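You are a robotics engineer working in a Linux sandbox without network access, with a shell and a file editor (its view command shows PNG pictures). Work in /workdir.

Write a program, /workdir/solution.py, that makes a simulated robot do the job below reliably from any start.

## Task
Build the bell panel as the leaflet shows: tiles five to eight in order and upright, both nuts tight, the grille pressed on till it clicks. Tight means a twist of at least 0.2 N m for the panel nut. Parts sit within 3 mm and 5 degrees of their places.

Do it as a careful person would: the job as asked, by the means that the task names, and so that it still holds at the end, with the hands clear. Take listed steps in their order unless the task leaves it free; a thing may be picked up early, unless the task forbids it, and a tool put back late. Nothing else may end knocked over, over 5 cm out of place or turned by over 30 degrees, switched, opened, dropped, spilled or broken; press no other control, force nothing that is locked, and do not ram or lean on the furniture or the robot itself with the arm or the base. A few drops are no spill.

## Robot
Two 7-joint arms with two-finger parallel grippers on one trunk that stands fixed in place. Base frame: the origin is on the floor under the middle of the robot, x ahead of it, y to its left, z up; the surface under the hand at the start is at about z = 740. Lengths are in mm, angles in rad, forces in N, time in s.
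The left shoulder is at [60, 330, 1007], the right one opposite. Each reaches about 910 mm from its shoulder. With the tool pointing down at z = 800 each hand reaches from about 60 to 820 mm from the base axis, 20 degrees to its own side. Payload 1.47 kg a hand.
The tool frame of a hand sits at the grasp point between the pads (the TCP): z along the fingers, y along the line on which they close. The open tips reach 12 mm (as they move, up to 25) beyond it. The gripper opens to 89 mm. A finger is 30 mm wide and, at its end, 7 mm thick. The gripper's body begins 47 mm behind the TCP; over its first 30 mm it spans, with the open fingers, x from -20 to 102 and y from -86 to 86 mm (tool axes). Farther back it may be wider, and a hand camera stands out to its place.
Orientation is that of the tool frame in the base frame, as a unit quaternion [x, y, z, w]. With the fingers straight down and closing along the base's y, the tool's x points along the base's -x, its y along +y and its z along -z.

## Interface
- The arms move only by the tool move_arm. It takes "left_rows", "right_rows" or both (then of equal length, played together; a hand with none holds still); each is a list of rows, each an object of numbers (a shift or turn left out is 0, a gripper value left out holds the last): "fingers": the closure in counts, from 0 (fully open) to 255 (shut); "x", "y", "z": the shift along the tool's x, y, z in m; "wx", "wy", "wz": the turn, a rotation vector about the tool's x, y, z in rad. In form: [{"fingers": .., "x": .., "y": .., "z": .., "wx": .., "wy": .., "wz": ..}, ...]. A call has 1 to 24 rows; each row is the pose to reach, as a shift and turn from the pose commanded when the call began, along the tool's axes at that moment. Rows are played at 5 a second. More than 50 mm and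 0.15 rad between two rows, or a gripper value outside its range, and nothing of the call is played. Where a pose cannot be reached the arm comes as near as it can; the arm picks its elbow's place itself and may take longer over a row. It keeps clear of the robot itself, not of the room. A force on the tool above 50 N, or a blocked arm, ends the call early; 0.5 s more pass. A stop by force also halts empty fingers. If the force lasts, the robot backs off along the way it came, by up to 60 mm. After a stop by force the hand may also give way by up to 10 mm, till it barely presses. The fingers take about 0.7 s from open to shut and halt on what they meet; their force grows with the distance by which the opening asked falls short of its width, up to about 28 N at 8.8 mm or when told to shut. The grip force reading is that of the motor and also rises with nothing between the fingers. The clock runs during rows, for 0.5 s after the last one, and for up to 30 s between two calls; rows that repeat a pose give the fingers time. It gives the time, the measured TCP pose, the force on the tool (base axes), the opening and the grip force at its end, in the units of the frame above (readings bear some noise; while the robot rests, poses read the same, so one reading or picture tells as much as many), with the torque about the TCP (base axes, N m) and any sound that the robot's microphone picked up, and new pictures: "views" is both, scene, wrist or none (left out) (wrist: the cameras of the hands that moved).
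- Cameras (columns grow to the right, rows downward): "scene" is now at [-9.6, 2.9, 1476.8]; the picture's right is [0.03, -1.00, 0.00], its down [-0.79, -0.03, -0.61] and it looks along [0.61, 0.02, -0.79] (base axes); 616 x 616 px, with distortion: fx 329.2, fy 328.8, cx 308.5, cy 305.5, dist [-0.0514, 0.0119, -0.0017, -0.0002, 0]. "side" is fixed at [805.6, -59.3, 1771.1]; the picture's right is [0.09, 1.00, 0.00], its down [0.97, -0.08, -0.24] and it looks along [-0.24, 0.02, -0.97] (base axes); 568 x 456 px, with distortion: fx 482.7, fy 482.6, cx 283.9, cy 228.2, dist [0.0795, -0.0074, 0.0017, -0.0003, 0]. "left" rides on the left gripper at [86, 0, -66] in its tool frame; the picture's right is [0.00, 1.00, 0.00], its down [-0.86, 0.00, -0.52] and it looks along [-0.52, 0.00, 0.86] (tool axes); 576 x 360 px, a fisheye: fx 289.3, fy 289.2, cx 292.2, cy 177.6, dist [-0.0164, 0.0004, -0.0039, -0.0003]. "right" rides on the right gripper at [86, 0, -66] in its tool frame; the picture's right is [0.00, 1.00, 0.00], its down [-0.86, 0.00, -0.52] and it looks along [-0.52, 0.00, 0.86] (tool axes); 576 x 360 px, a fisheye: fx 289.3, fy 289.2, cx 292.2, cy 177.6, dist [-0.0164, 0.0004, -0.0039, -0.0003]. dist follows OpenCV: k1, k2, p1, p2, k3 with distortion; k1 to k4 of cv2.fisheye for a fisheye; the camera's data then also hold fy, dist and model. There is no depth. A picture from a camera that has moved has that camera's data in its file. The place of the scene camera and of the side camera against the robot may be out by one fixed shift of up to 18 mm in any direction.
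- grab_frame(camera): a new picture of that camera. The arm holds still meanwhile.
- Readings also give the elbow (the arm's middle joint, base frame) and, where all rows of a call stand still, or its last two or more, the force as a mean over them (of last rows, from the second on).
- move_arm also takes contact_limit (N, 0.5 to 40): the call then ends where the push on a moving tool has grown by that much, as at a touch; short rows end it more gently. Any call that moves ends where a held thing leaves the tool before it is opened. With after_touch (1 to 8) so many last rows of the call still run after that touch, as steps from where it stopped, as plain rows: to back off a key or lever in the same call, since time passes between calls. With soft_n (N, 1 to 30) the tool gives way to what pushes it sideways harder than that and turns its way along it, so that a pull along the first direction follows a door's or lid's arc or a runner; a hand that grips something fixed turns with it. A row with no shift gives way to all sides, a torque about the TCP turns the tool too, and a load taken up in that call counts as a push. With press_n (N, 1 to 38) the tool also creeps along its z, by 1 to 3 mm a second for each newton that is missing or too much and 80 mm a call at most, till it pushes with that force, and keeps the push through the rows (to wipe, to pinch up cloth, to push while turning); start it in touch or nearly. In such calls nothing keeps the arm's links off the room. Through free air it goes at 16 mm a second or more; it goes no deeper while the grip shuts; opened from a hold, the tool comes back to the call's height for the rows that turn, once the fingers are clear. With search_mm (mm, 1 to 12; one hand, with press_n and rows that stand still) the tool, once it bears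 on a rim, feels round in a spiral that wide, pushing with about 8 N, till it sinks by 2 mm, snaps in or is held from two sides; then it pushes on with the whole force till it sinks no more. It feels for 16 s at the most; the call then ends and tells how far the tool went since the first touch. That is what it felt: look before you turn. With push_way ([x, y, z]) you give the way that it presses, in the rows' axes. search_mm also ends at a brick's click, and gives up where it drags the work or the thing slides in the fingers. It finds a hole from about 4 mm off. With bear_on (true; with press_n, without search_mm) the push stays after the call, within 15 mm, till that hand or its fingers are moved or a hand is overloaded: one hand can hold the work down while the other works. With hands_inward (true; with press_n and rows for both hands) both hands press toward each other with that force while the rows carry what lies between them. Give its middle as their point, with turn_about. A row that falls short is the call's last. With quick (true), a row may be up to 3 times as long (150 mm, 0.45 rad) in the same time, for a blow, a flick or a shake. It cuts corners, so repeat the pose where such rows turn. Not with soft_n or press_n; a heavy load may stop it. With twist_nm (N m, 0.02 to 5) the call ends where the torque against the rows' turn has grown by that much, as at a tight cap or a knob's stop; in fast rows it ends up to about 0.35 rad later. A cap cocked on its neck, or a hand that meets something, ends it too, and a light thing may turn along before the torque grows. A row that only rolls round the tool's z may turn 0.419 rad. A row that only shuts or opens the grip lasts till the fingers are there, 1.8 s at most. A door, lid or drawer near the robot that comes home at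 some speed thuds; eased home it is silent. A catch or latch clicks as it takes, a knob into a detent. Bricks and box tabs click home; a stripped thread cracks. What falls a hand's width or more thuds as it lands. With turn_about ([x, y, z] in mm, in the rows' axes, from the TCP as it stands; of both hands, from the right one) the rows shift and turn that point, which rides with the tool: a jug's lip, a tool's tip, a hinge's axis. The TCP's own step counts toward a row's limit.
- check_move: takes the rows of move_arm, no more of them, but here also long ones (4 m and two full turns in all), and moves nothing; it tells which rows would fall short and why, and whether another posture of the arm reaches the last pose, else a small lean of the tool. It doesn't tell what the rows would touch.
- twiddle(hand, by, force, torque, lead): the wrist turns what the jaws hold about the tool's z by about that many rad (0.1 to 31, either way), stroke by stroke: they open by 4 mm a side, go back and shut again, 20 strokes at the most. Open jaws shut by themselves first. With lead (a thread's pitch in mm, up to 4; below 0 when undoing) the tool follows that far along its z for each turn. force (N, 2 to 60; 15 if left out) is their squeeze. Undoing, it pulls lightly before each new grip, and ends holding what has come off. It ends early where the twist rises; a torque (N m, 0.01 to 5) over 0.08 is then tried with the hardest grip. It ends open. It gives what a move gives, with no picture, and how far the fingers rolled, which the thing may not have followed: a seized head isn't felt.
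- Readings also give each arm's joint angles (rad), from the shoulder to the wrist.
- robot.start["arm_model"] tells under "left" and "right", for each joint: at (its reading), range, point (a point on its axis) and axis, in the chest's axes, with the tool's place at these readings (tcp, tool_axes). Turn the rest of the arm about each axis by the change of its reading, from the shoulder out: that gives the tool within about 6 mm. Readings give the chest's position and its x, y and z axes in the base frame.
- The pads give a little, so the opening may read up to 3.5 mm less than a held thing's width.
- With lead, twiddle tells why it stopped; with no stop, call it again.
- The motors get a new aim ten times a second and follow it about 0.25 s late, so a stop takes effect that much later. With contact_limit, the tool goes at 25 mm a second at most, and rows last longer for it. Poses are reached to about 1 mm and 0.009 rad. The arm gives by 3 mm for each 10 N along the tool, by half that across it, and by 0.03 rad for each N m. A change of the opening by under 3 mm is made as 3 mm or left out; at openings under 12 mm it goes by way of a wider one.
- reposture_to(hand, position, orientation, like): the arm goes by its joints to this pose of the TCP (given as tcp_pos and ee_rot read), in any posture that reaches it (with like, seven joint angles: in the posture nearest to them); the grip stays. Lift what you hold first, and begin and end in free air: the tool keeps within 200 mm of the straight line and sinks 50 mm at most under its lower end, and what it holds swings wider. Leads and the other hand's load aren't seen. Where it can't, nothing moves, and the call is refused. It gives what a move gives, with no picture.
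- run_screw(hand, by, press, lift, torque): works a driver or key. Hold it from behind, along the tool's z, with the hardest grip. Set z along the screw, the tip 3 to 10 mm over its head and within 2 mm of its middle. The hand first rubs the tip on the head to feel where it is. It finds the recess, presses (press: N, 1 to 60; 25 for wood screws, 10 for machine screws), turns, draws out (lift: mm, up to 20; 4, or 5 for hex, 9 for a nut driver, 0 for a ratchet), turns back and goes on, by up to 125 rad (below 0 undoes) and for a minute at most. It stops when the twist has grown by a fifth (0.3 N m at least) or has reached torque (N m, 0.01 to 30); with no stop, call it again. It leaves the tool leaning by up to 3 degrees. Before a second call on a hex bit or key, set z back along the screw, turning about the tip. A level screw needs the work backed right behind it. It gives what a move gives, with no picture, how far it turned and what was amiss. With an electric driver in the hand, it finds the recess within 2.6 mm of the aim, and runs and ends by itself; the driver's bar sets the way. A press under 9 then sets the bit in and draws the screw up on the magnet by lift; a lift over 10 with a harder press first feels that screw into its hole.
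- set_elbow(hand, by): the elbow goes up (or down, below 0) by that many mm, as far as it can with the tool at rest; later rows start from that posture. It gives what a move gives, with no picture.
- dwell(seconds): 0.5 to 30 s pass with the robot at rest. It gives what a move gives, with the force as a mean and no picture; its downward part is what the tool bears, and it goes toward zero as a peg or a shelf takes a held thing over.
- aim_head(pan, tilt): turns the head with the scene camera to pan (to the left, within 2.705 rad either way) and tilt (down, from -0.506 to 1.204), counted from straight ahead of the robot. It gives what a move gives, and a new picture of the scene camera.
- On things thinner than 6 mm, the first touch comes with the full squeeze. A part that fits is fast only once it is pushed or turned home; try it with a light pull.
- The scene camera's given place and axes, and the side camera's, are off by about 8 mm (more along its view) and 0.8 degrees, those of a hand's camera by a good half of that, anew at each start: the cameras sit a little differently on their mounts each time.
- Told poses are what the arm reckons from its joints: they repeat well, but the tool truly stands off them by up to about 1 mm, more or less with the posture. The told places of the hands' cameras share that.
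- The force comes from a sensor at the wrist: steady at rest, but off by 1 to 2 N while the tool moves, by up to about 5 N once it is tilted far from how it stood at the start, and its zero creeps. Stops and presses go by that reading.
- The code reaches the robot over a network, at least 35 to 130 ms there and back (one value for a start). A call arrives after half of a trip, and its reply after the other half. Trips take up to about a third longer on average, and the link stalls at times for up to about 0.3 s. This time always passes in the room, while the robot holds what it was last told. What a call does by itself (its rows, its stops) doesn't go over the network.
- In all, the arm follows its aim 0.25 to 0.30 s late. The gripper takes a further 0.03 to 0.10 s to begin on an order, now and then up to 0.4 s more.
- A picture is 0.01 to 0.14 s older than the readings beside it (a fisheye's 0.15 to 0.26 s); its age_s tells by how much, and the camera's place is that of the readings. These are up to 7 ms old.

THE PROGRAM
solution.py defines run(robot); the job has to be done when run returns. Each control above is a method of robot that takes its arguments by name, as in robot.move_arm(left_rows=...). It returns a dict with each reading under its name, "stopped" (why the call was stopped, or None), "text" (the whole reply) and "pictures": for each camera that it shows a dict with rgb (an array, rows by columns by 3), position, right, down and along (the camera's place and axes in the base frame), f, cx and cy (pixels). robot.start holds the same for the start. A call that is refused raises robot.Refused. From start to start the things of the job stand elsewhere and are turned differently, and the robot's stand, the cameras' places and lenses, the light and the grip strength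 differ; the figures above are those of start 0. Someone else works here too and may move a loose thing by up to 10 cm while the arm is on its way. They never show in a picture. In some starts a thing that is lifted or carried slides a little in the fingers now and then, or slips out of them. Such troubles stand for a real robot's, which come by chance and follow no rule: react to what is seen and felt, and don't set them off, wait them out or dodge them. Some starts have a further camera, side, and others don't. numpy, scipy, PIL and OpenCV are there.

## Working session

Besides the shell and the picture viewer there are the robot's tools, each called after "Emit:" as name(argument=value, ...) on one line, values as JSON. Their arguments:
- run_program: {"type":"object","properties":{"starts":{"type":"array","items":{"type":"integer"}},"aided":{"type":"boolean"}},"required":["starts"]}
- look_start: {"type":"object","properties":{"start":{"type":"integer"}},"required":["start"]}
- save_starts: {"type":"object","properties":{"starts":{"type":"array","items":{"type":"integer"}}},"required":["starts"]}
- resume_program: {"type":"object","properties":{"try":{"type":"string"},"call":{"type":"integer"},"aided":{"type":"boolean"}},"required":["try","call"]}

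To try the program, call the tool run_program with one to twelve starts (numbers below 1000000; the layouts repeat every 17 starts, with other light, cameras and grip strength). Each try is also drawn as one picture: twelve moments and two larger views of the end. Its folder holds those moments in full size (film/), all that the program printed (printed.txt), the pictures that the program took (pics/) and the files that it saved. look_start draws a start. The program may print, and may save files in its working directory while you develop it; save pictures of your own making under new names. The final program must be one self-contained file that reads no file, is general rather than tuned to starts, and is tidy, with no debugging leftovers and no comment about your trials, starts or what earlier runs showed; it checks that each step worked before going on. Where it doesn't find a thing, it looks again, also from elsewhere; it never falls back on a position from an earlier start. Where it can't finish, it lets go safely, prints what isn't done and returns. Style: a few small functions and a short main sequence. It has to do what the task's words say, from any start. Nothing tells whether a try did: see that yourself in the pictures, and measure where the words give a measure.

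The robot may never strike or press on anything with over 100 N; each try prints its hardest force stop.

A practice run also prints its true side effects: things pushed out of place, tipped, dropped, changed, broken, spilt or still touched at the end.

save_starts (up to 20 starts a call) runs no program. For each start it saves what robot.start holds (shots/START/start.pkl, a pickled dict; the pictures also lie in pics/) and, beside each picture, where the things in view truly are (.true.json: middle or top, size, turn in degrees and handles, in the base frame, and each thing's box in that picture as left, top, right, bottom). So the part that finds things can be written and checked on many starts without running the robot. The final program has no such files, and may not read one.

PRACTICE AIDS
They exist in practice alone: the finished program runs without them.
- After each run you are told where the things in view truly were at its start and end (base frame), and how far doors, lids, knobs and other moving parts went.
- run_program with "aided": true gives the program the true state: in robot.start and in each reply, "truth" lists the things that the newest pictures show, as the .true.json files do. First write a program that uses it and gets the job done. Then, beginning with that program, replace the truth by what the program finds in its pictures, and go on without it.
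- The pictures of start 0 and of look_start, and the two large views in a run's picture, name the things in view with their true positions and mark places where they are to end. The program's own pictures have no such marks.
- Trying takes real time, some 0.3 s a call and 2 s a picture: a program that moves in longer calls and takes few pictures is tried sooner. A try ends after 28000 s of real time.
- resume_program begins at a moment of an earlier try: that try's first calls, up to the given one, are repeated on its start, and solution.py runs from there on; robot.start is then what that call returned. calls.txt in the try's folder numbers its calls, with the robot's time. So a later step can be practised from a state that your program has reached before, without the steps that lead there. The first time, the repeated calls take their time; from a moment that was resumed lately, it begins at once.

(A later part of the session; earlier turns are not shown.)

```bash
cd /workdir; sed -n 441,900p dev/bell.py
```

```text
    cv2.putText(drawn, kind, (44, 134), cv2.FONT_HERSHEY_SIMPLEX, 4.6, 0, 19)
    cv2.rectangle(drawn, (37, 158), (143, 170), 0, -1)
    drawn = cv2.GaussianBlur(cv2.resize(drawn, (45, 50), interpolation=cv2.INTER_AREA), (0, 0), 1.2)[5:-4, 5:-5]
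    face = apply(frame, grid(np.arange(9, -9.7, -0.4), np.arange(-8, 8.1, 0.4), [11.5])[:, (1, 0, 2)]).reshape(47, 41, 3)
    total, weights = np.zeros((47, 41), np.float32), 1e-6
    for view in views:
        pixels = view.project(face)
        weight = max(0, unit(view.pose[:3, 3] - face[23, 20]) @ frame[:3, 2] - 0.15) * view.open[view.index(pixels)].min()
        patch = view.sample(view.rgb, pixels).max(2)
        total += np.float32(weight * patch / (np.percentile(patch, 75) + 1))
        weights += weight
    match = cv2.matchTemplate(total, drawn.astype(np.float32), cv2.TM_CCOEFF_NORMED).max()
    return (match * ramp(total[10:-10, 10:-10].std() / weights, 0, 0.06) - 0.4) * ramp(weights, 0, 0.4)


def flips(frame):
    """The poses in which a block fills the same room."""
    return [frame, frame @ turned(Z, 180), frame @ turned(X, 180), frame @ turned(Y, 180)]


def locate(views, kind, spot, radius, bench):
    """The best fit of a part that rests on the bench within a radius of a spot."""
    if not views:
        return Fit([], kind, pose(spot))
    shape, covers = SHAPES[kind], bench.covers()
    levels = [BOARD, BATTENS, CASE, CASE + 14] if kind == "plate" else bench.levels(spot)
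    frames = [resting(kind, attitude, spot, level) for attitude in attitudes(kind) for level in levels]
    frames = [frame for frame in scan(views, shape, frames, radius, covers) if bench.buried(kind, frame) < 0.3] or frames
    firsts = np.unique(np.round([frame[2, :3] for frame in frames], 1) + 0, axis=0, return_index=True)[1]
    frames = [refine(views, shape, frame, FREE, covers, reach=8 if kind == "plate" else 4)
              for i, frame in enumerate(frames) if i < 4 or i in firsts]
    fits = [Fit(views, kind, frame, covers) for frame in frames if bench.buried(kind, frame) < 0.12]
    for fit in fits:
        if kind in TILES:
            evidence, fit.pose = max(((digit_evidence(views, kind, f), f) for f in flips(fit.pose)), key=lambda e: e[0])
            fit.merit *= 1 + evidence
        elif tilt(fit.pose) < 10:
            fit.merit *= 1.15
    best = max(fits, key=lambda fit: fit.merit, default=Fit([], kind, pose(spot)))
    for level in levels:
        frame = resting(kind, turned(Z, heading(best.pose)), best.place, level)
        if tilt(best.pose) < (1.5 if kind == "plate" else 10) and abs(frame[2, 3] - best.place[2]) < 3:
            flat = Fit(views, kind, refine(views, shape, frame, FLAT, covers), covers)
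            return flat if flat.edges > best.edges - 0.12 else best
    return best


def striking_spots(views, points, masks):
    """For each kind of part, those of a grid of points that stand out in its paints, the strongest first."""
    total, weights = 0, 1e-3
    for view, mask in zip(views, masks):
        index = view.index(view.project(points))
        flat = cv2.blur(view.log[index], (2, 2))
        odd = np.max([np.minimum(*(norm(cv2.morphologyEx(flat, way, np.ones(line)), axis=2) for line in ((1, 45), (45, 1))))
                      for way in (cv2.MORPH_TOPHAT, cv2.MORPH_BLACKHAT)], axis=0)
        odd = cv2.morphologyEx(ramp(odd, 0.15, 0.6) * mask, cv2.MORPH_OPEN, np.ones((3, 3)))
        weight = view.open[index] * (0.1 + 0.9 * mask) * (300 / norm(points - view.pose[:3, 3], axis=2)) ** 4
        total = total + weight * odd * (view.paints()[(slice(None), *index)] / 100 + 0.5)
        weights = weights + weight
    spots = {}
    for kind in PARTS:
        own = [PAINTS.index(paint) for paint in SHAPES[kind].paints]
        score = cv2.GaussianBlur((total[own].sum(0) / weights).astype(np.float32), (0, 0), SHAPES[kind].corners.max() / 4)
        peaks = (score == cv2.dilate(score, np.ones((15, 15)))) & (score > 0.03)
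        spots[kind] = points[peaks][np.argsort(-score[peaks])]
    return spots


# ---------------------------------------------------------------- arms

OPEN, NOTHING = 89.0, np.zeros((0, 3))


class Stuck(Exception):
    """The job cannot go on."""


@functools.lru_cache(None)
def hand_points(opening):
    """Points on the outside of a hand, in its tool frame; those of its body stand a little proud."""
    half, tip = opening / 2, tip_reach(opening)
    across, body = np.linspace(-15, 15, 7), np.linspace(-1, 1, 15)
    finger = np.vstack([grid(across, (half, half + 4, half + 7.5), (tip,)), grid(across, (half, half + 12), (tip - 9, tip - 22)),
                        grid(across * 1.4, (half, half + 14, half + 28), (tip - 36, tip - 50))])
    wide = 70 + opening / 5
    box = np.vstack([grid(np.linspace(-23, 25, 5), wide * body, (-44, -77)), grid(np.linspace(25, 105, 8), 40 * body, (-44, -77, -100))])
    return np.vstack([finger, finger * (1, -1, 1), box] + [ring(z, 49) for z in (-77, -100, -125, -150)])


def hovering(tool, opening, load=NOTHING):
    """The pose straight above this one in which the hand and its load are clear of all on the board."""
    return raised(tool, max(0, ABOVE_ALL - apply(tool, np.vstack([hand_points(round(opening)), load]))[:, 2].min()))


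class Arm:
    """One arm: its readings, its kinematics and its plain moves."""

    def __init__(self, robot, side):
        self.robot, self.side, self.sign = robot, side, 1 if side == "left" else -1
        self.model = {key: np.array(value) for key, value in robot.start["arm_model"][side].items()}
        self.chest = np.array(robot.start["chest position"])
        self.shoulder = self.chest + self.model["point"][0]
        self.camera, self.case, self.resting, self.heard, self.load = Camera(), None, None, "", NOTHING
        self.note(robot.start)

    def note(self, reply, aim=None):
        """Takes in a reply; aim is the commanded pose, which rows count from, if the arm got there."""
        side = self.side
        self.tool = pose(reply[side + "_tcp_pos"], Rotation.from_quat(reply[side + "_ee_rot"]).as_matrix())
        self.joints, self.opening = np.array(reply[side + "_joint angles"]), reply[side + "_opening"]
        self.stopped = reply.get("stopped") or ""
        if "left the tool" in self.stopped:
            self.load = NOTHING
        self.heard += str(reply.get("heard") or "")
        self.arrived = aim is not None and not self.stopped and norm(aim[:3, 3] - self.tool[:3, 3]) < 2.5
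        self.aim = aim if self.arrived else self.tool
        return reply

    def chain(self, joints):
        """The tool's pose, and a point and the axis of each joint, at these joint angles."""
        frame, points, axes = pose(self.chest), [], []
        for axis, point, angle in zip(self.model["axis"], self.model["point"], joints - self.model["at"]):
            points.append(apply(frame, point))
            axes.append(frame[:3, :3] @ axis)
            turn = cv2.Rodrigues(axis * angle)[0]
            frame = frame @ pose(point - turn @ point, turn)
        return frame @ pose(self.model["tcp"], self.model["tool_axes"].T), np.array(points), np.array(axes)

    def posture(self, tool):
        """Joint angles for a tool pose, with the elbow straight up and clear of limits; None if there are none."""
        wrist = apply(tool, -247 * Z) - self.shoulder
        if not 230 < norm(wrist) < 740 or wrist[0] < 90:
            return None
        roll = (bearing(tool[:, 1]) - bearing(wrist) + 270) % 360 - 180
        joints = np.radians([-self.sign * bearing(wrist), 6, 0, 115, 0, 52, self.sign * roll])
        for _ in range(30):
            now, points, axes = self.chain(joints)
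            error = np.r_[(tool - now)[:3, 3] / 200, rotvec(tool @ inv(now))]
            if norm(error) < 2e-3:
                joints[6] = (joints[6] + np.pi) % (2 * np.pi) - np.pi
                low, high = self.model["range"].T
                easy = joints[3] > 0.55 and abs(joints[4]) < 2.3 and abs(joints[5]) > 0.15
                return joints if easy and np.all((low + 0.15 < joints) & (joints < high - 0.15)) else None
            rates = np.c_[np.cross(axes, now[:3, 3] - points) / 200, axes].T * (1, 1, 0, 1, 1, 1, 1)
            step = rates.T @ np.linalg.solve(rates @ rates.T + 1e-3 * np.eye(6), error)
            joints += step * min(1, 0.5 / np.abs(step).max())
        return None

    def balls(self, joints):
        """Middles and radii of balls that cover the arm from its elbow to its hand."""
        tool, points, _ = self.chain(joints)
        middles = np.vstack([np.linspace(points[3], points[4], 6), apply(tool, np.outer((-270, -210, -150, -70), Z))])
        return middles, np.array([65, 65, 60, 60, 60, 80, 55, 52, 52, 100])

    def play(self, rows, aim=None, **options):
        return self.note(self.robot.move_arm(**{self.side + "_rows": rows}, **options), aim)

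    def move(self, goal, pace=40, **options):
        """Moves in a straight line, at pace mm a row; tells whether it got there."""
        for _ in range(3):
            change = inv(self.aim) @ goal
            way = np.r_[change[:3, 3] / 1000, rotvec(change)]
            count = int(np.clip(np.ceil(max(norm(way[:3]) * 1000 / pace, norm(way[3:]) / 0.1)), 1, 23))
            shares = [*np.arange(1, count + 1) / count, 1]
            self.play([dict(zip(("x", "y", "z", "wx", "wy", "wz"), (way * s).tolist())) for s in shares], goal, **options)
            if self.arrived or self.stopped:
                break
        return self.arrived

    def feel(self, goal, limit=4):
        """Moves slowly toward a pose till something is touched; gives the height left to go."""
        self.move(goal, pace=4, contact_limit=limit)
        return self.tool[2, 3] - goal[2, 3]

    def swing(self, goal, joints):
        """Goes to a pose by the joints; tells whether it got there."""
        try:
            self.note(self.robot.reposture_to(hand=self.side, position=goal[:3, 3].tolist(), like=joints.tolist(),
                                              orientation=Rotation.from_matrix(goal[:3, :3]).as_quat().tolist()), goal)
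        except self.robot.Refused:
            return False
        return not self.stopped and (self.arrived or self.move(goal))

    def grip(self, opening):
        counts = np.interp(opening, [0, 8.1, 18.9, 36.8, 54.1, 72, 88.8], [255, 230, 200, 150, 100, 50, 0])
        self.play([{"fingers": int(round(counts))}] * 4, self.aim)

    def look(self):
        reply = self.play([{"z": 0.0}], self.aim, views="wrist")
        return View(reply["pictures"][self.side], self.camera, self.tool, self.opening)


# ---------------------------------------------------------------- the bench

CASE_ON_BOARD = pose((55, 0, CASE - BOARD)) @ turned(Z, -90)
PLATE_ON_BOARD = pose((-95, 0, BATTENS + 4 - BOARD)) @ turned(Z, -90)
TABLE_FRONT, LEFT_WALL, LETTER_BOXES, LEAFLET = -208, 560, -570, 205


class Bench:
    """Where things are. The table's edge, the walls and the leaflet are reckoned from the board."""

    def __init__(self, board, case):
        self.board, self.case = board, case
        self.loose, self.fitted, self.ruled_out = [], [], []
        self.plate = board @ PLATE_ON_BOARD

    def covers(self):
        """The big things that hide others."""
        return [(SHAPES["board"], self.board), (SHAPES["case"], self.case)] + [
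            (SHAPES[step.kind], self.case @ step.seat) for step in self.fitted if step.kind == "plate"]

    def levels(self, spot):
        """The heights on which a thing near this spot may rest."""
        def outside(frame, a, b):
            return (np.abs(apply(inv(frame), spot)[:2]) - (a, b)).max()

        edge, on_case = outside(self.board, 160, 350), outside(self.case, 137, 50) < 15
        closed = PLATE_STEP in self.fitted
        near = {TABLE: edge > -30, BOARD: edge < 30, CASE + 4 * closed: on_case, CASE + 11: on_case,
                BATTENS + 4: not closed and (outside(self.plate, 137, 50) < 15 or outside(self.case, 110, 40) < 0)}
        return [level for level, possible in near.items() if possible]

    def buried(self, kind, frame):
        """The share of a part that at this pose would lie in the board, or in the case but not in an empty pocket."""
        points = apply(frame, SHAPES[kind].skin[::3, :3])
        floors = [("board", self.board, 2, BOARD), ("case", self.case, 2, CASE)]
        floors += [(s.kind, self.case @ s.seat, -3, CASE - 12) for s in STEPS[:STEPS.index(PLATE_STEP)] if s not in self.fitted]
        floor = np.full(len(points), TABLE)
        for thing, where, margin, level in floors:
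            floor[SHAPES[thing].inside(where, points * (1, 1, 0) + (where[2, 3] - 6) * Z) > margin] = level
        return np.mean(points[:, 2] < floor - 2)

    def taken(self, place, margin):
        """Whether a known part stands at this place."""
        things = [(p.kind, p.place) for p in self.loose]
        things += [(s.kind, (self.case @ s.seat)[:3, 3]) for s in self.fitted if s is not PLATE_STEP]
        return any(norm((there - place)[:2]) < SHAPES[kind].corners.max() + margin
                   and place[2] < there[2] + SHAPES[kind].corners[:, 2].max() + 1 for kind, there in things)

    def new(self, fit, margin):
        """Whether a fit is neither a known part nor one that has been ruled out."""
        return not self.taken(fit.place, margin) and all(norm(p.place - fit.place) > 6 for p in self.ruled_out)

    def known(self, kind, near):
        """The loose part of this kind that lies nearest to a spot, if any is known."""
        return min((p for p in self.loose if p.kind == kind), key=lambda p: norm(p.place - near), default=None)

    def heights(self, without=None):
        """A map of heights with a cell for each mm, from 0 on in x and from -800 on in y."""
        things = [("board", self.board), ("case", self.case)] + [(s.kind, self.case @ s.seat) for s in self.fitted]
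        things += [(part.kind, part.pose) for part in self.loose if part is not without]
        blocks = [apply(frame, piece) for kind, frame in things for piece in SHAPES[kind].pieces]
        blocks += [apply(self.case, ring(21, 4, at=(x, 0))) for x in (-122, 122)]
        blocks += [apply(self.board @ PLATE_ON_BOARD, ring(-4, 80, 50))]
        if not any(kind == "plate" for kind, _ in things) and (without is None or without.kind != "plate"):
            blocks += [apply(self.plate, piece) for piece in SHAPES["plate"].pieces]
        heights = np.full((1600, 1100), TABLE, np.float32)
        heights[:, :int(self.board[0, 3] + TABLE_FRONT - 15)] -= 60
        for block in sorted(blocks, key=lambda b: b[:, 2].max()):
            cv2.fillConvexPoly(heights, cv2.convexHull(np.int32(block[:, :2] + (0.5, 800.5))), float(block[:, 2].max()))
        return cv2.dilate(heights, np.ones((3, 3)))

    def overreach(self, points, radii=0):
        """How far balls reach into the side walls, and into the room left for the leaflet."""
        x, y, z = apply(inv(self.board), points).T
        walls = np.maximum(y + radii - LEFT_WALL, np.minimum(LETTER_BOXES - y + radii, x + radii + 285))
        return walls.max(), (x + radii - LEAFLET - 0.45 * np.maximum(z + 12, 50)).max()


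def headroom(heights, points):
    """How far each point lies above the map of heights."""
    return points[..., 2] - heights[(points[..., 1] + 800.5).astype(int).clip(0, 1599), (points[..., 0] + 0.5).astype(int).clip(0, 1099)]


# ---------------------------------------------------------------- the job's steps and ways to hold their parts

class Step:
    """A part and its seat in the case's frame. It meets its hole at entry mm above the seat; within slack it is in."""

    def __init__(self, kind, seat, entry=12, slack=5):
        self.kind, self.seat, self.entry, self.slack = kind, pose(seat), entry, slack

    def seats(self):
        """The poses in the case's frame that count as seated."""
        step = 15 if SHAPES[self.kind].round else 180 if self.kind == "lamp" else 360
        return [self.seat @ turned(Z, way) for way in range(0, 360, step)]

    def met_by(self, frame):
        """Whether a part at this pose in the case's frame is in its seat, or only needs making fast."""
        off = (frame - self.seat)[:3, 3]
        return (norm(off[:2]) < 3 and -3 < off[2] < (self.slack + 2 if self.kind in ("nut", "grille") else 2.5)
                and min(norm(rotvec(inv(seat) @ frame)) for seat in self.seats()) < 0.2)


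PLATE_STEP = Step("plate", (0, 0, 4), entry=21, slack=3)
STEPS = ([Step("speaker", (0, -6, -1)), Step("lamp", (0, 36, -0.5))]
         + [Step(digit, (x, 20, -0.5)) for digit, x in zip(TILES, TILE_X)]
         + [Step("button", (x, -22, 1)) for x in TILE_X]
         + [PLATE_STEP]
         + [Step("nut", (x, 0, 10.5), entry=17, slack=9.5) for x in (-122, 122)]
         + [Step("grille", (0, -6, 14), entry=8, slack=4)])
GRIP_DEPTH = {"button": 10, "nut": 8.5, "grille": 7.5, "plate": 9.5}
ROOM_TO_PICK, ROOM_TO_LEAVE, LEAST_ROOM = 13, 7, 6


def top_holds(kind):
    """Tool poses, in the part's frame, that hold it squarely by its top; each with the width held."""
    shape = SHAPES[kind]
    grip = np.array([0, -6 if kind == "plate" else 0, shape.corners[:, 2].max() - GRIP_DEPTH.get(kind, 7)])
    for way in range(0, 360, 15 if shape.round else 90):
        hold = turned(Z, way) @ turned(Y, 180)
        width = round(2 * shape.depth(grip[None] + Z, hold[None, :3, 1])[0])
        yield pose(grip + tip_reach(width) * Z) @ hold, width


def closing_lines(part):
    """The level directions in which fingers can close on a part."""
    lines = [line for line in part.pose[:3, :3].T if abs(line[2]) < 0.5]
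    if SHAPES[part.kind].round and 5 < tilt(part.pose) < 175:
        lines = [unit(np.cross(Z, part.pose[:3, 2]))] + [line for line in lines if abs(line @ part.pose[:3, 2]) > 0.9]
    elif SHAPES[part.kind].round:
        lines = [(part.pose @ turned(Z, way))[:3, 0] for way in range(0, 180, 30)]
    return lines + [-line for line in lines]


def endings(part, line):
    """The attitudes in which a part that is held across this line can be left, each with a cost."""
    shape, across = SHAPES[part.kind], line @ part.pose[:3, :3]
    if abs(across[2]) > 0.5:
        return [(resting(part.kind, pose(turn=part.pose[:3, :3]), (0, 0), 0), 25)]
    lean = np.degrees(np.arctan2(np.cross(Z, part.pose[:3, 2]) @ line, part.pose[2, 2]))
    foot = shape.depth(np.array([[0, 0, shape.corners[:, 2].min() + 0.1]]), np.cross(Z, across)[None])[0]
    safe = 0.5 * np.degrees(np.arctan2(foot, -shape.corners[:, 2].min()))
    ends = [(0, 0)] + [(rest, rest / 12) for rest in (6, 12, 18) if rest < safe and abs(lean) > 45]
    ends += [(90, 20), (102, 21)] if abs(lean) > 135 else [(90, 20)] if abs(lean) > 45 else []
    return [(resting(part.kind, turned(across, np.sign(lean) * end), (0, 0), 0), cost) for end, cost in ends]


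def side_holds(part, heights, room):
    """Holds at any pitch that let a part be picked up and then set down standing, or failing that lying.

    Gives for each its cost, the tool's pose in the part's frame, the width held and the attitude to end in."""
    shape, inward = SHAPES[part.kind], inv(part.pose)[:3, :3]
    shifts = grid(np.arange(-12, 13, 2.0), [0], np.arange(-8, 13, 1.0))
    for line in closing_lines(part):
        across, ends = inward @ line, endings(part, line)
        by_ends = abs(across[2]) > 0.5
        flank = grid(np.arange(-28, 29), np.arange(-13, 13) + 0.5) @ np.array([X, Y] if by_ends else [np.cross(Z, across), Z])
        half = np.minimum(*(shape.depth(flank, np.tile(way, (len(flank), 1))) for way in (across, -across)))
        flank, half = flank[half > 0.6 * half.max()], half[half > 0.6 * half.max()]
        plumb = unit(line * line[2] - Z)
        for pitch in range(-35, 66, 10 if by_ends else 5) if len(half) else ():
            turn = inward @ (pose(turn=np.array([np.cross(line, plumb), line, plumb]).T) @ turned(Y, pitch))[:3, :3]
            spots = flank @ turn - shifts[:, None]
            inside = np.minimum(15 - np.abs(spots[..., 0]), -spots[..., 2])
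            widths = np.where(inside > -1.5, half, 0).max(1)
            touch = (inside > 0.5) & (half > widths[:, None] - 0.02)
            firm = np.sqrt(touch.sum(1)) * (1 if shape.round and not by_ends else 0.3) - 0.03 * norm(shifts, axis=1)
            for width in np.unique(np.round(2 * widths[firm > 1.7])):
                places = (shifts - tip_reach(width) * Z) @ turn.T
                hand = hand_points(round(width + room)) @ turn.T + places[:, None]
                free = (headroom(heights, apply(part.pose, hand)).min(1) > 1.5) & (np.round(2 * widths) == width)
                for attitude, cost in ends:
                    score = np.minimum(firm, 3.2) * (free & ((hand @ attitude[2, :3]).min(1) + attitude[2, 3] > 1.5))
                    if score.max() > 1.7:
                        best = (score + 0.01 * firm).argmax()
                        slant = (pitch / 60) ** 2 + ((180 - tilt(attitude @ pose(turn=turn))) / 60) ** 2
                        yield cost + slant - score[best], pose(places[best], turn), width, attitude


# ---------------------------------------------------------------- moving about

FEW_STATIONS = [(-10, 320), (0, 120)]
MANY_STATIONS = [(-150, 350), (110, 370), (130, 200), (-140, 200), (-130, 60), (130, 60)]


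class Worker:
    """Both arms at the bench; one works while the other waits at its side."""

    def __init__(self, robot):
        self.robot, self.arms = robot, [Arm(robot, "left"), Arm(robot, "right")]
        self.bench, self.misses, self.hopeless = None, 0, []

    def rest_pose(self, arm):
        place = np.array([310, self.bench.board[1, 3] + 390 * arm.sign, 1020])
        return pointing_down(place, bearing(place - arm.shoulder) + 45 * arm.sign)

    def other(self, arm):
        return self.arms[arm is self.arms[0]]

    def clear_of_other(self, arm, joints):
        """Whether an arm at these joint angles keeps clear of the other one as it waits."""
        (middles, radii), (others, sizes) = arm.balls(joints), self.other(arm).balls(self.other(arm).resting)
        return (norm(middles[:, None] - others, axis=2) - radii[:, None] - sizes).min() > 10

    def trouble(self, arm, joints, points, heights, margin):
        """Infinite where the arm, with its hand at these points, would touch something; else a cost of coming near."""
        if joints is None or headroom(heights, points).min() < margin or not self.clear_of_other(arm, joints):
            return np.inf
        middles, radii = arm.balls(joints)
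        walls, leaflet = np.maximum(self.bench.overreach(middles[:-1], radii[:-1]), self.bench.overreach(points))
        if walls > 0 or leaflet > 45 or (middles[:-2, 2] - radii[:-2]).min() < ABOVE_ALL - 10:
            return np.inf
        return max(0, leaflet) / 10 + max(0, abs(joints[6]) - 2.4) + max(0, 1.1 - joints[3])

    def pose_cost(self, arm, tool, opening, heights):
        """The cost of coming straight down to a pose with this opening; infinite where that can't be done."""
        points = apply(tool, hand_points(round(opening)))
        if headroom(heights, points).min() < 1:
            return np.inf
        joints, above = arm.posture(tool), arm.posture(raised(hovering(tool, opening), 15))
        if joints is None or above is None or np.abs(above - joints).max() > 0.6:
            return np.inf
        if not all(self.clear_of_other(arm, q) for q in np.linspace(arm.resting, above, 7)[3:]):
            return np.inf
        tight = headroom(heights, apply(tool, hand_points(round(opening) + 10))).min() < 1
        return self.trouble(arm, joints, points, heights, 1) + tight

    def travel(self, arm, goal):
        """Goes through free air to a pose, higher up where the direct way isn't clear; tells whether it got there."""
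        heights, points = self.bench.heights(), np.vstack([hand_points(round(arm.opening)), arm.load])
        for height in (0, 870, 920, 980):
            start, end = (raised(f, max(0, height - f[2, 3])) for f in (arm.aim, goal))
            first, last = arm.posture(start) if height > arm.aim[2, 3] else arm.joints, arm.posture(end)
            if first is None or last is None:
                continue
            path = np.linspace(first, last, 16)[2:]
            if all(self.trouble(arm, q, apply(arm.chain(q)[0], points), heights, 6) < np.inf for q in path):
                if (height <= arm.aim[2, 3] or arm.move(start)) and arm.swing(end, last):
                    return height <= goal[2, 3] or arm.move(goal)
                if arm.stopped:
                    return False
        return False

    def rest(self, arm):
        goal = self.rest_pose(arm)
        if norm((goal - arm.tool)[:3, 3]) > 10 and not self.travel(arm, goal):
            arm.move(raised(arm.aim, 40))
            arm.swing(goal, arm.resting)

    def take_turn(self, arm):
        self.rest(self.other(arm))

    def nearest_arms(self, spot):
        return sorted(self.arms, key=lambda arm: norm((spot - arm.shoulder)[:2]))

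    # ------------------------------------------------------------ looking

    def look_round(self, spot, height, arm=None):
        """Four pictures of a spot, from all sides, with the hand at this height above it or as near as it gets."""
        arm = arm or self.nearest_arms(spot)[0]
        self.take_turn(arm)
        arm.grip(OPEN)
        x, y = self.bench.board[:2, 3]
        way = np.array([min(max(spot[0], 270), x + 150), np.clip(spot[1], y - 440, y + 430)]) - arm.shoulder[:2]
        place = arm.shoulder[:2] + unit(way) * np.clip(norm(way), 250, 680 - 0.2 * max(0, height - 830))
        views = []
        for roll in (135, 45, -45, -135)[::1 if arm.joints[6] * arm.sign > 0 else -1]:
            if self.travel(arm, pointing_down((*place, height), bearing(-way) + roll)):
```

```bash
cd /workdir; sed -n 901,1400p dev/bell.py
```

```text
                views.append(arm.look())
        return views

    def find_bench(self):
        """Finds the board and the case, at first in the pictures of the start."""
        views = [View(self.robot.start["pictures"][a.side], a.camera, a.tool, a.opening) for a in self.arms]
        for way in (None, 45, -45, 90):
            for arm in self.arms if way else []:
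                goal = pointing_down((380, 220 * arm.sign, 1120), way * arm.sign)
                if arm.swing(goal, arm.posture(goal)):
                    views.append(arm.look())
            for view in views[-2:]:
                pixels = view.rgb[view.open > 0]
                view.camera.white = np.float32(np.median(pixels[pixels[:, 1] >= np.percentile(pixels[:, 1], 65)], axis=0))
            guesses = [pose((x, y, BOARD)) @ turned(Z, a) for x, y, a in grid(range(400, 701, 100), range(-200, 301, 100), range(-12, 13, 4))]
            board = refine(views, SHAPES["board"], scan(views, SHAPES["board"], guesses, 52)[0], FLAT, reach=8)
            guesses = [board @ CASE_ON_BOARD @ turned(Z, a) for a in range(-6, 7, 2)]
            case = refine(views, SHAPES["case"], scan(views, SHAPES["case"], guesses, 35)[0], FLAT)
            if max(Fit([v], "case", refine([v], SHAPES["case"], case, LEVEL)).edges for v in views) > 0.5:
                self.bench = Bench(board, case)
                for arm in self.arms:
                    arm.resting = arm.posture(self.rest_pose(arm))
                return
        raise Stuck("the case was not found")

    def overview(self, arm, stations, height):
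        return [view for x, y in stations
                for view in self.look_round(apply(self.bench.board, np.array([x, y * arm.sign, 0])), height, arm)]

    def get_to_know(self):
        """Looks over the whole bench, calibrating each wrist camera on the case and the board on the way."""
        bench, seen = self.bench, []
        for arm in self.arms:
            views = self.overview(arm, FEW_STATIONS, 950)
            close = self.look_round(bench.case[:3, 3], 860, arm)
            if len(views) < 4 or len(close) < 3:
                raise Stuck("the bench cannot be looked over")
            bench.case = arm.case = calibrate(arm.camera, views, close, bench.case)
            bench.board = bench.case @ inv(CASE_ON_BOARD)
            bare = apply(bench.board, grid(range(-140, 141, 10), np.r_[-330:-160:10, 170:340:10], [0]))
            colours = [v.rgb[v.index(v.project(bare))][v.open[v.index(v.project(bare))] > 0] for v in views]
            arm.camera.white = np.float32(np.median(np.vstack(colours), axis=0) / (0.6, 0.5, 0.43))
            seen += views + close
        self.find_plate(seen)
        self.take_stock(seen, bench.board[:3, 3], (230, 470))

    def best_views(self, views, spot):
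        showing = [v for v in views if v.open[v.index(v.project(spot + np.array([[0, 0, 0], [0, 0, 18]])))].all()]
        return sorted(showing, key=lambda view: norm(view.pose[:3, 3] - spot))[:4]

    def find_plate(self, views):
        """Finds the face plate where it lay, or else round about there."""
        bench, shape, spot = self.bench, SHAPES["plate"], self.bench.plate[:3, 3]
        views = self.best_views(views, spot) or views
        if not views:
            return Fit([], "plate", bench.plate)
        frame = scan(views, shape, [bench.plate @ turned(Z, way) for way in (-4, 0, 4)], 15)[0]
        fit = Fit(views, "plate", refine(views, shape, frame, FLAT if tilt(frame) < 0.1 else FREE))
        if fit.edges < 0.6:
            fit = max(fit, locate(views, "plate", spot, 130, bench), key=lambda fit: fit.edges)
        if fit.edges > 0.45:
            bench.plate = fit.pose
        return fit

    def take_stock(self, views, middle, half, on_panel=False):
        """Notes the loose parts that the views show round a spot, in place of those known there before."""
        bench = self.bench
        xs, ys = (np.arange(m - h, m + h, 2.0) for m, h in zip(middle, half))
        level = CASE + 10 if on_panel else BOARD + 8
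        points, masks = grid(xs, ys, [level]).reshape(len(xs), len(ys), 3), []
        for view in views:
            eye = view.pose[:3, 3]

            def meets(frame, z):
                return apply(inv(frame), eye + (points - eye) * (z - eye[2]) / (level - eye[2]))

            mask = (meets(bench.board, TABLE)[..., 0] > TABLE_FRONT) & (meets(bench.board, level)[..., 0] < LEAFLET + 10 + 70 * on_panel)
            for frame, z in [] if on_panel else [(bench.case, CASE), (bench.case, BOARD + 6), (bench.plate, bench.plate[2, 3])]:
                mask &= (np.abs(meets(frame, z)[..., :2]) > (140, 53)).any(2)
            masks.append(mask.astype(np.float32))
        if not on_panel:
            bench.loose = [part for part in bench.loose if (np.abs(part.place - middle)[:2] > half).any()]
        for kind, spots in striking_spots(views, points, masks).items():
            wanted = PARTS[kind] - sum(thing.kind == kind for thing in bench.fitted + bench.loose)
            doubtful = []
            for spot in [s for s in spots if not bench.taken(s, 0)][:wanted + 10]:
                near = self.best_views(views, spot)
                if wanted > 0 and near and not bench.taken(spot, 0):
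                    fit = locate(near, kind, spot, max(16, SHAPES[kind].corners.max()), bench)
                    if fit.quality > SURE and bench.new(fit, 4):
                        bench.loose.append(fit)
                        wanted -= 1
                    elif fit.quality > POSSIBLE:
                        doubtful.append(fit)
            for fit in sorted(doubtful, key=lambda f: -f.quality):
                if wanted > 0 and bench.new(fit, 4):
                    bench.loose.append(fit)
                    wanted -= 1

    def turn_up(self, kind, views, middle, half):
        """Gives one by one what the views show round a spot that may be a part of this kind, on the panel too."""
        for on_panel in (False, True) if views else ():
            for _ in range(3):
                self.take_stock(views, middle, half, on_panel)
                if not self.bench.known(kind, middle):
                    break
                yield self.bench.known(kind, middle)

    def candidates(self, kind, seat):
        """Gives one by one what may be a part of this kind: what is known, what lies near that, then all the rest."""
        bench, near = self.bench, seat
        if bench.known(kind, seat):
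            near = bench.known(kind, seat).place
            yield bench.known(kind, seat)
            yield from self.turn_up(kind, self.look_round(near, 900), near, (130, 130))
        for stations, height in ((FEW_STATIONS, 950), (MANY_STATIONS, 900), (MANY_STATIONS, 860)):
            for arm in self.nearest_arms(near):
                middle = apply(bench.board, 230 * arm.sign * Y)
                yield from self.turn_up(kind, self.overview(arm, stations, height), middle, (250, 280))

    def lamp_pose(self, lamp):
        """The lamp's ends look alike: its top is the upper one, or the one that fell away from the board's edge."""
        outward = apply(inv(self.bench.board), lamp.place) / (160, 350, 1e9)
        outward = self.bench.board[:3, :3] @ np.where(np.abs(outward) > 0.97, np.sign(outward), 0)
        return max(flips(lamp.pose), key=lambda frame: frame[:3, 2] @ (outward + 2 * Z))

    def follow_case(self):
        """Looks whether the case still stands where it did, and follows it if it doesn't."""
        bench, arm = self.bench, self.nearest_arms(self.bench.case[:3, 3])[0]
        kind, was = ("plate", arm.case @ PLATE_STEP.seat) if PLATE_STEP in bench.fitted else ("case", arm.case)
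        views = self.look_round(was[:3, 3], 890)
        if views:
            frame = scan(views, SHAPES[kind], [was @ turned(Z, way) for way in range(-21, 22, 3)], 110)[0]
            fit = Fit(views, kind, refine(views, SHAPES[kind], frame, FLAT, reach=8))
            if fit.edges > max(0.5, Fit(views, kind, was).edges + 0.1):
                for holder in (bench, *self.arms):
                    holder.case = fit.pose @ inv(was) @ holder.case

    def inspect_plate(self):
        """Finds the face plate and measures it from close by."""
        for height in (870, 980, 870, 920, 870):
            spot = self.bench.plate[:3, 3]
            plate = self.find_plate(self.look_round(spot, height))
            if plate.edges > 0.5 and height < 900 and norm(plate.place - spot) < 70:
                return plate
        raise Stuck("it was not found")

    def inspect(self, step):
        """Finds a part for this step and measures it from close by."""
        bench, kind, weak = self.bench, step.kind, []
        if kind == "plate":
            return self.inspect_plate()
        bench.ruled_out = list(self.hopeless)
        for seen in self.candidates(kind, (bench.case @ step.seat)[:3, 3]):
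            bench.loose.remove(seen)
            views = self.look_round(seen.place, max(832, seen.place[2] + 68))
            for radius in (14, 36):
                part = locate(views, kind, seen.place, radius, bench)
                weak += [part] if part.quality > POSSIBLE and bench.new(part, 0) else []
                if part in weak and part.quality > SURE:
                    break
            if any(part.quality > LIKELY for part in weak):
                break
            bench.ruled_out += [seen] if seen.quality else []
        if not weak:
            raise Stuck("it was not found")
        part = max(weak, key=lambda fit: fit.quality)
        if kind == "lamp":
            part.pose = self.lamp_pose(part)
        bench.loose.append(part)
        return part

    # ------------------------------------------------------------ planning

    def plan_fitting(self, part, step, room):
        """The best way to carry a part straight to its seat: arm, hold, width and seat; None if there is none."""
        if tilt(part.pose) > (3 if part.kind == "nut" else 40):
            return None
        heights, plans = self.bench.heights(without=part), []
        for arm in self.arms:
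            seating = {}
            for hold, width in top_holds(part.kind):
                tool = part.pose @ hold
                cost = 5 * abs(tool[2, 1]) + width / 10
                if abs(tool[2, 1]) < 0.35 and (cost := cost + self.pose_cost(arm, tool, width + room, heights)) < np.inf:
                    for seat in step.seats():
                        way, seat = round(heading(seat @ hold)) % 360, arm.case @ seat
                        if (way, width) not in seating:
                            seating[way, width] = self.pose_cost(arm, seat @ hold, width + ROOM_TO_LEAVE, heights)
                        swing = norm(rotvec(seat @ inv(part.pose)))
                        reach = norm((seat[:3, 3] - arm.shoulder)[:2]) + norm((part.place - arm.shoulder)[:2])
                        plans.append((cost + seating[way, width] + 0.1 * swing + reach / 500, arm, hold, width, seat))
        best = min(plans, key=lambda plan: plan[0], default=[np.inf])
        return best[1:] if best[0] < np.inf else None

    def free_spots(self, part, step, heights):
        """Bare spots on the board that the arm nearest the part's seat reaches well, the handiest first."""
        seat = (self.bench.case @ step.seat)[:3, 3]
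        shoulder = self.nearest_arms(seat)[0].shoulder
        spots = apply(self.bench.board, grid(range(-120, 121, 30), range(-310, 311, 31), [0]))
        room = cv2.distanceTransform((heights < BOARD + 2).astype(np.uint8), cv2.DIST_L2, 5)
        room = room[spots[:, 1].astype(int) + 800, spots[:, 0].astype(int)] - SHAPES[part.kind].corners.max()
        reach = norm((spots - shoulder)[:, :2], axis=1)
        order = np.argsort(norm(spots - part.place, axis=1) + norm(spots - seat, axis=1) - 6 * np.minimum(room, 55))
        return [spots[i] for i in order if room[i] > 22 and 280 < reach[i] < 660]

    def set_downs(self, arm, part, step, hold, width, attitude, heights):
        """Poses on free spots in which a held part can be left, and stood up if it lies; the handiest first."""
        if part.kind == "plate":
            yield self.bench.board @ PLATE_ON_BOARD
            return
        lying = tilt(attitude) > 45
        if lying:
            holds = side_holds(Fit([], part.kind, pose((500, 0, BOARD)) @ attitude), 0 * heights + BOARD, ROOM_TO_PICK)
            holds = sorted((h for h in holds if tilt(h[3]) < 45), key=lambda h: h[0])[:10]
        for spot in self.free_spots(part, step, heights)[:24]:
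            frames = [pose(spot) @ turned(Z, way) @ attitude for way in range(0, 360, 30)]
            costs = [self.pose_cost(arm, frame @ hold, width + ROOM_TO_PICK, heights)
                     + 0.2 * norm(rotvec(frame @ inv(part.pose))) for frame in frames]
            for frame in (frames[i] for i in np.argsort(costs) if costs[i] < 3.5):
                if not lying or any(self.pose_cost(a, frame @ h, w + ROOM_TO_PICK, heights) < 2
                                    for a in self.arms for _, h, w, _ in holds):
                    yield frame

    def plan_shifting(self, part, step, room):
        """The best way to stand a part up on a free spot, or to bring it nearer to that: arm, hold, width, attitude."""
        heights = self.bench.heights(without=part)
        plans = [(cost + norm(part.place - arm.shoulder) / 300 + self.pose_cost(arm, part.pose @ hold, width + room, heights),
                  arm, hold, width, attitude)
                 for cost, hold, width, attitude in side_holds(part, heights, room) for arm in self.arms]
        plans = (plan[1:] for plan in sorted(plans, key=lambda plan: plan[0]) if plan[0] < np.inf
                 and next(self.set_downs(plan[1], part, step, *plan[2:], heights), None) is not None)
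        return [None, *itertools.islice(plans, self.misses + 1)][-1]

    def plan(self, part, step):
        """Whether the part can go straight to its seat, the room for the fingers and the plan; None if there is none."""
        for room in (ROOM_TO_PICK, LEAST_ROOM):
            if (self.misses < 2 or step is PLATE_STEP) and (plan := self.plan_fitting(part, step, room)):
                return True, room, *plan
            if step is not PLATE_STEP and (plan := self.plan_shifting(part, step, room)):
                return False, room, *plan
        return None

    # ------------------------------------------------------------ handling

    def holding(self, arm, width):
        return len(arm.load) > 0 and abs(arm.opening - width + 0.5) < 2.5

    def let_go(self, arm, opening):
        arm.grip(opening)
        arm.load = NOTHING
        arm.move(hovering(arm.aim, arm.opening))

    def pick(self, arm, part, hold, width, room):
        """Takes a part and lifts it; gives the hold as it came about, or None if the part isn't in the hand."""
        self.take_turn(arm)
        tool = part.pose @ hold
        arm.grip(width + room)
        if not self.travel(arm, hovering(tool, arm.opening)):
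            return None
        if arm.feel(tool) < 2:
            hold = hold @ pose(apply(inv(tool), arm.tool[:3, 3]) * (1, 0, 1))
            arm.load = apply(inv(hold), SHAPES[part.kind].corners)
            arm.grip(0)
            if self.holding(arm, width) and arm.feel(raised(arm.aim, 14), limit=6) > -3:
                arm.move(hovering(arm.aim, width, arm.load), pace=20)
                if self.holding(arm, width):
                    self.bench.loose = [other for other in self.bench.loose if other is not part]
                    return hold
        self.let_go(arm, max(width + room, arm.opening + ROOM_TO_LEAVE))
        return None

    def set_down(self, arm, part, step, hold, width, attitude):
        """Leaves the held part on a free spot of the board."""
        for frame in self.set_downs(arm, part, step, hold, width, attitude, self.bench.heights(without=part)):
            tool = frame @ hold
            there = self.travel(arm, hovering(tool, width, arm.load))
            if not self.holding(arm, width):
                return self.leave(arm, part, hold)
            if there and arm.feel(raised(tool, -2), limit=3) < 9:
                return self.leave(arm, part, hold, width + ROOM_TO_PICK)
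            arm.move(hovering(arm.aim, width, arm.load))
        raise Stuck("there is no room to set it down")

    def leave(self, arm, part, hold, opening=None):
        """Notes the part as lying under the hand, and takes the hand away."""
        frame = arm.tool @ inv(hold)
        frame[2, 3] = min(frame[2, 3], CASE + 12)
        if part.kind == "plate":
            self.bench.plate = frame
        else:
            self.bench.loose.append(Fit([], part.kind, frame))
        self.let_go(arm, opening or arm.opening)

    def aim_at(self, arm, part, hold, seat):
        """Corrects the hold and the seat by a picture that shows both the held part and what takes it."""
        bench, view = self.bench, arm.look()
        shape, frame = SHAPES[part.kind], arm.tool @ inv(hold)
        give = IN_GRIP[:5] + (0.05 if part.kind == "plate" else IN_GRIP[5],)
        seen = refine([view], shape, frame, give, axes=arm.tool[:3, :3], reach=8)
        if Fit([view], part.kind, seen).edges > max(0.5, Fit([view], part.kind, frame).edges + 0.1):
            frame = seen
        if part.kind not in ("plate", "nut"):
            kind, base = ("plate", arm.case @ PLATE_STEP.seat) if part.kind == "grille" else ("case", arm.case)
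            covers = [(shape, frame)] + [(SHAPES[s.kind], arm.case @ s.seat) for s in bench.fitted if s is not PLATE_STEP]
            seen = refine([view], SHAPES[kind], base, LEVEL, covers)
            if Fit([view], kind, seen, covers).edges > 0.5:
                seat = raised(seen, (base - seen)[2, 3]) @ inv(base) @ seat
        return inv(frame) @ arm.tool, seat

    def insert(self, arm, part, step, hold, width, seat):
        """Lowers the held part into its seat, feeling for the hole if need be; tells whether it is in."""
        for _ in range(3):
            if not self.travel(arm, hovering(seat @ hold, width, arm.load)) or not self.holding(arm, width):
                return False
            hold, target = self.aim_at(arm, part, hold, seat)
            tool = target @ hold
            arm.move(raised(tool, step.entry + 5), pace=10, contact_limit=4)
            left = arm.feel(raised(tool, -3), limit=6) - 3
            if left > step.slack and self.holding(arm, width):
                arm.play([{"z": 0.0}] * 4, press_n=8, search_mm=4)
                left = arm.tool[2, 3] - tool[2, 3]
            if left < step.slack:
                return self.holding(arm, width)
            arm.move(hovering(arm.tool, width, arm.load), pace=15)
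        return False

    def tighten(self, arm, seat):
        """Runs a nut down its stud, setting the fingers to it anew every two strokes; tells whether it is tight."""
        stops = 0
        for _ in range(16):
            if abs(arm.opening - 37) > 3:
                arm.grip(37)
            arm.feel(pointing_down(seat[:3, 3] + (2 + tip_reach(26)) * Z, heading(arm.aim) + 180), limit=8)
            arm.note(self.robot.twiddle(hand=arm.side, by=5.2, force=15, torque=0.3, lead=1.0))
            stops = stops + 1 if "torque" in arm.stopped else 0
            if stops == 2:
                return True
        return False

    def press_home(self, arm, seat):
        """Presses the grille with the finger tips till it clicks; tells whether it did."""
        arm.grip(18)
        arm.feel(pointing_down(seat[:3, 3] + (3 + tip_reach(18)) * Z, heading(arm.aim) + 180))
        for force in (18, 28, 38):
            if "snap" in arm.heard or "click" in arm.heard:
                return True
            arm.play([{"z": 0.0}] * 8, press_n=force)
        return "snap" in arm.heard or "click" in arm.heard

    def seated(self, views, step):
        """Whether the views show the step's part in its seat."""
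        bench, kind = self.bench, step.kind
        covers = bench.covers() + [(SHAPES[s.kind], bench.case @ s.seat) for s in bench.fitted if s is not step]
        seat = bench.case @ step.seat
        fit = Fit(views, kind, refine(views, SHAPES[kind], seat, (1, 1, 1, 0.01, 0.01, 0.03), covers), covers)
        upright = kind not in TILES or np.argmax([digit_evidence(views, kind, frame) for frame in flips(fit.pose)]) == 0
        return fit.edges > 0.35 and norm(fit.place - seat[:3, 3]) < 3 and upright

    def finish(self, arm, step):
        """Makes fast a part that is in its seat; tells whether it then sits as it should."""
        seat = arm.case @ step.seat
        fast = self.tighten(arm, seat) if step.kind == "nut" else step.kind != "grille" or self.press_home(arm, seat)
        arm.move(raised(hovering(arm.aim, arm.opening), 10))
        arm.grip(OPEN)
        return fast and (self.seated([arm.look()], step) or self.seated(self.look_round(seat[:3, 3], 850), step))

    def fit(self, arm, part, step, hold, width, seat):
        """Puts the held part in its place and makes it fast; tells whether that worked."""
        arm.heard = ""
        if self.insert(arm, part, step, hold, width, seat):
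            self.leave(arm, part, hold, width + ROOM_TO_LEAVE)
            if self.finish(arm, step):
                return True
        elif self.holding(arm, width):
            self.set_down(arm, part, step, hold, width, resting(part.kind, np.eye(4), (0, 0), 0))
        else:
            self.leave(arm, part, hold)
        self.follow_case()
        return False

    def attempt(self, step):
        """Brings a step as far on as one grasp can; tells whether the step is done."""
        part = self.inspect(step)
        if step.met_by(inv(self.bench.case) @ part.pose):
            return self.finish(self.nearest_arms(part.place)[0], step)
        plan = self.plan(part, step)
        if not plan and step is PLATE_STEP:
            raise Stuck("no hand can get hold of it")
        if not plan or (self.misses > 2 and part.quality < SURE and step is not PLATE_STEP):
            self.bench.loose.remove(part)
            self.misses, self.hopeless = 0, self.hopeless + [part]
            return False
        straight, room, arm, hold, width, goal = plan
        hold = self.pick(arm, part, hold, width, room)
        self.misses = self.misses + 1 if hold is None else 0
        if hold is not None and not straight:
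            self.set_down(arm, part, step, hold, width, goal)
        return hold is not None and straight and self.fit(arm, part, step, hold, width, goal)

    def do(self, step):
        """Does one step of the leaflet, looking again and trying again where something goes wrong."""
        bench, self.misses, self.hopeless = self.bench, 0, []
        for _ in range(14):
            if step is PLATE_STEP and norm((bench.plate - bench.case)[:2, 3]) > 120 and not self.recheck():
                return
            if self.attempt(step):
                seat = (bench.case @ step.seat)[:3, 3]
                bench.loose = [part for part in bench.loose if part is not bench.known(step.kind, seat)]
                return bench.fitted.append(step)
        raise Stuck("it would not go into its place")

    def recheck(self):
        """Tells whether all that has been fitted is still in its seat; what isn't counts as loose again."""
        bench = self.bench
        views = self.look_round(bench.case[:3, 3], 870)
        for step in [step for step in bench.fitted if not self.seated(views, step)]:
            seat = bench.case @ step.seat
            if not self.seated(self.look_round(seat[:3, 3], 850), step):
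                bench.fitted.remove(step)
                bench.loose.append(Fit([], step.kind, seat))
        return self.steps_left()[0] is PLATE_STEP

    def clear_hands(self):
        """Lets down whatever is still held and takes both hands away."""
        for arm in self.arms if self.bench else []:
            if len(arm.load):
                arm.feel(raised(arm.aim, -100), limit=3)
                self.let_go(arm, arm.opening + ROOM_TO_LEAVE)
            self.rest(arm)

    def steps_left(self):
        return [step for step in STEPS if not self.bench or step not in self.bench.fitted]


def run(robot):
    worker = Worker(robot)
    try:
        worker.find_bench()
        worker.get_to_know()
        for _ in range(2 * len(STEPS)):
            if worker.steps_left():
                worker.do(worker.steps_left()[0])
    except Stuck as reason:
        print("Stopped:", reason)
    worker.clear_hands()
    left = [step.kind for step in worker.steps_left()]
    print("Not fitted: " + ", ".join(left) if left else "The bell panel is built.")
```

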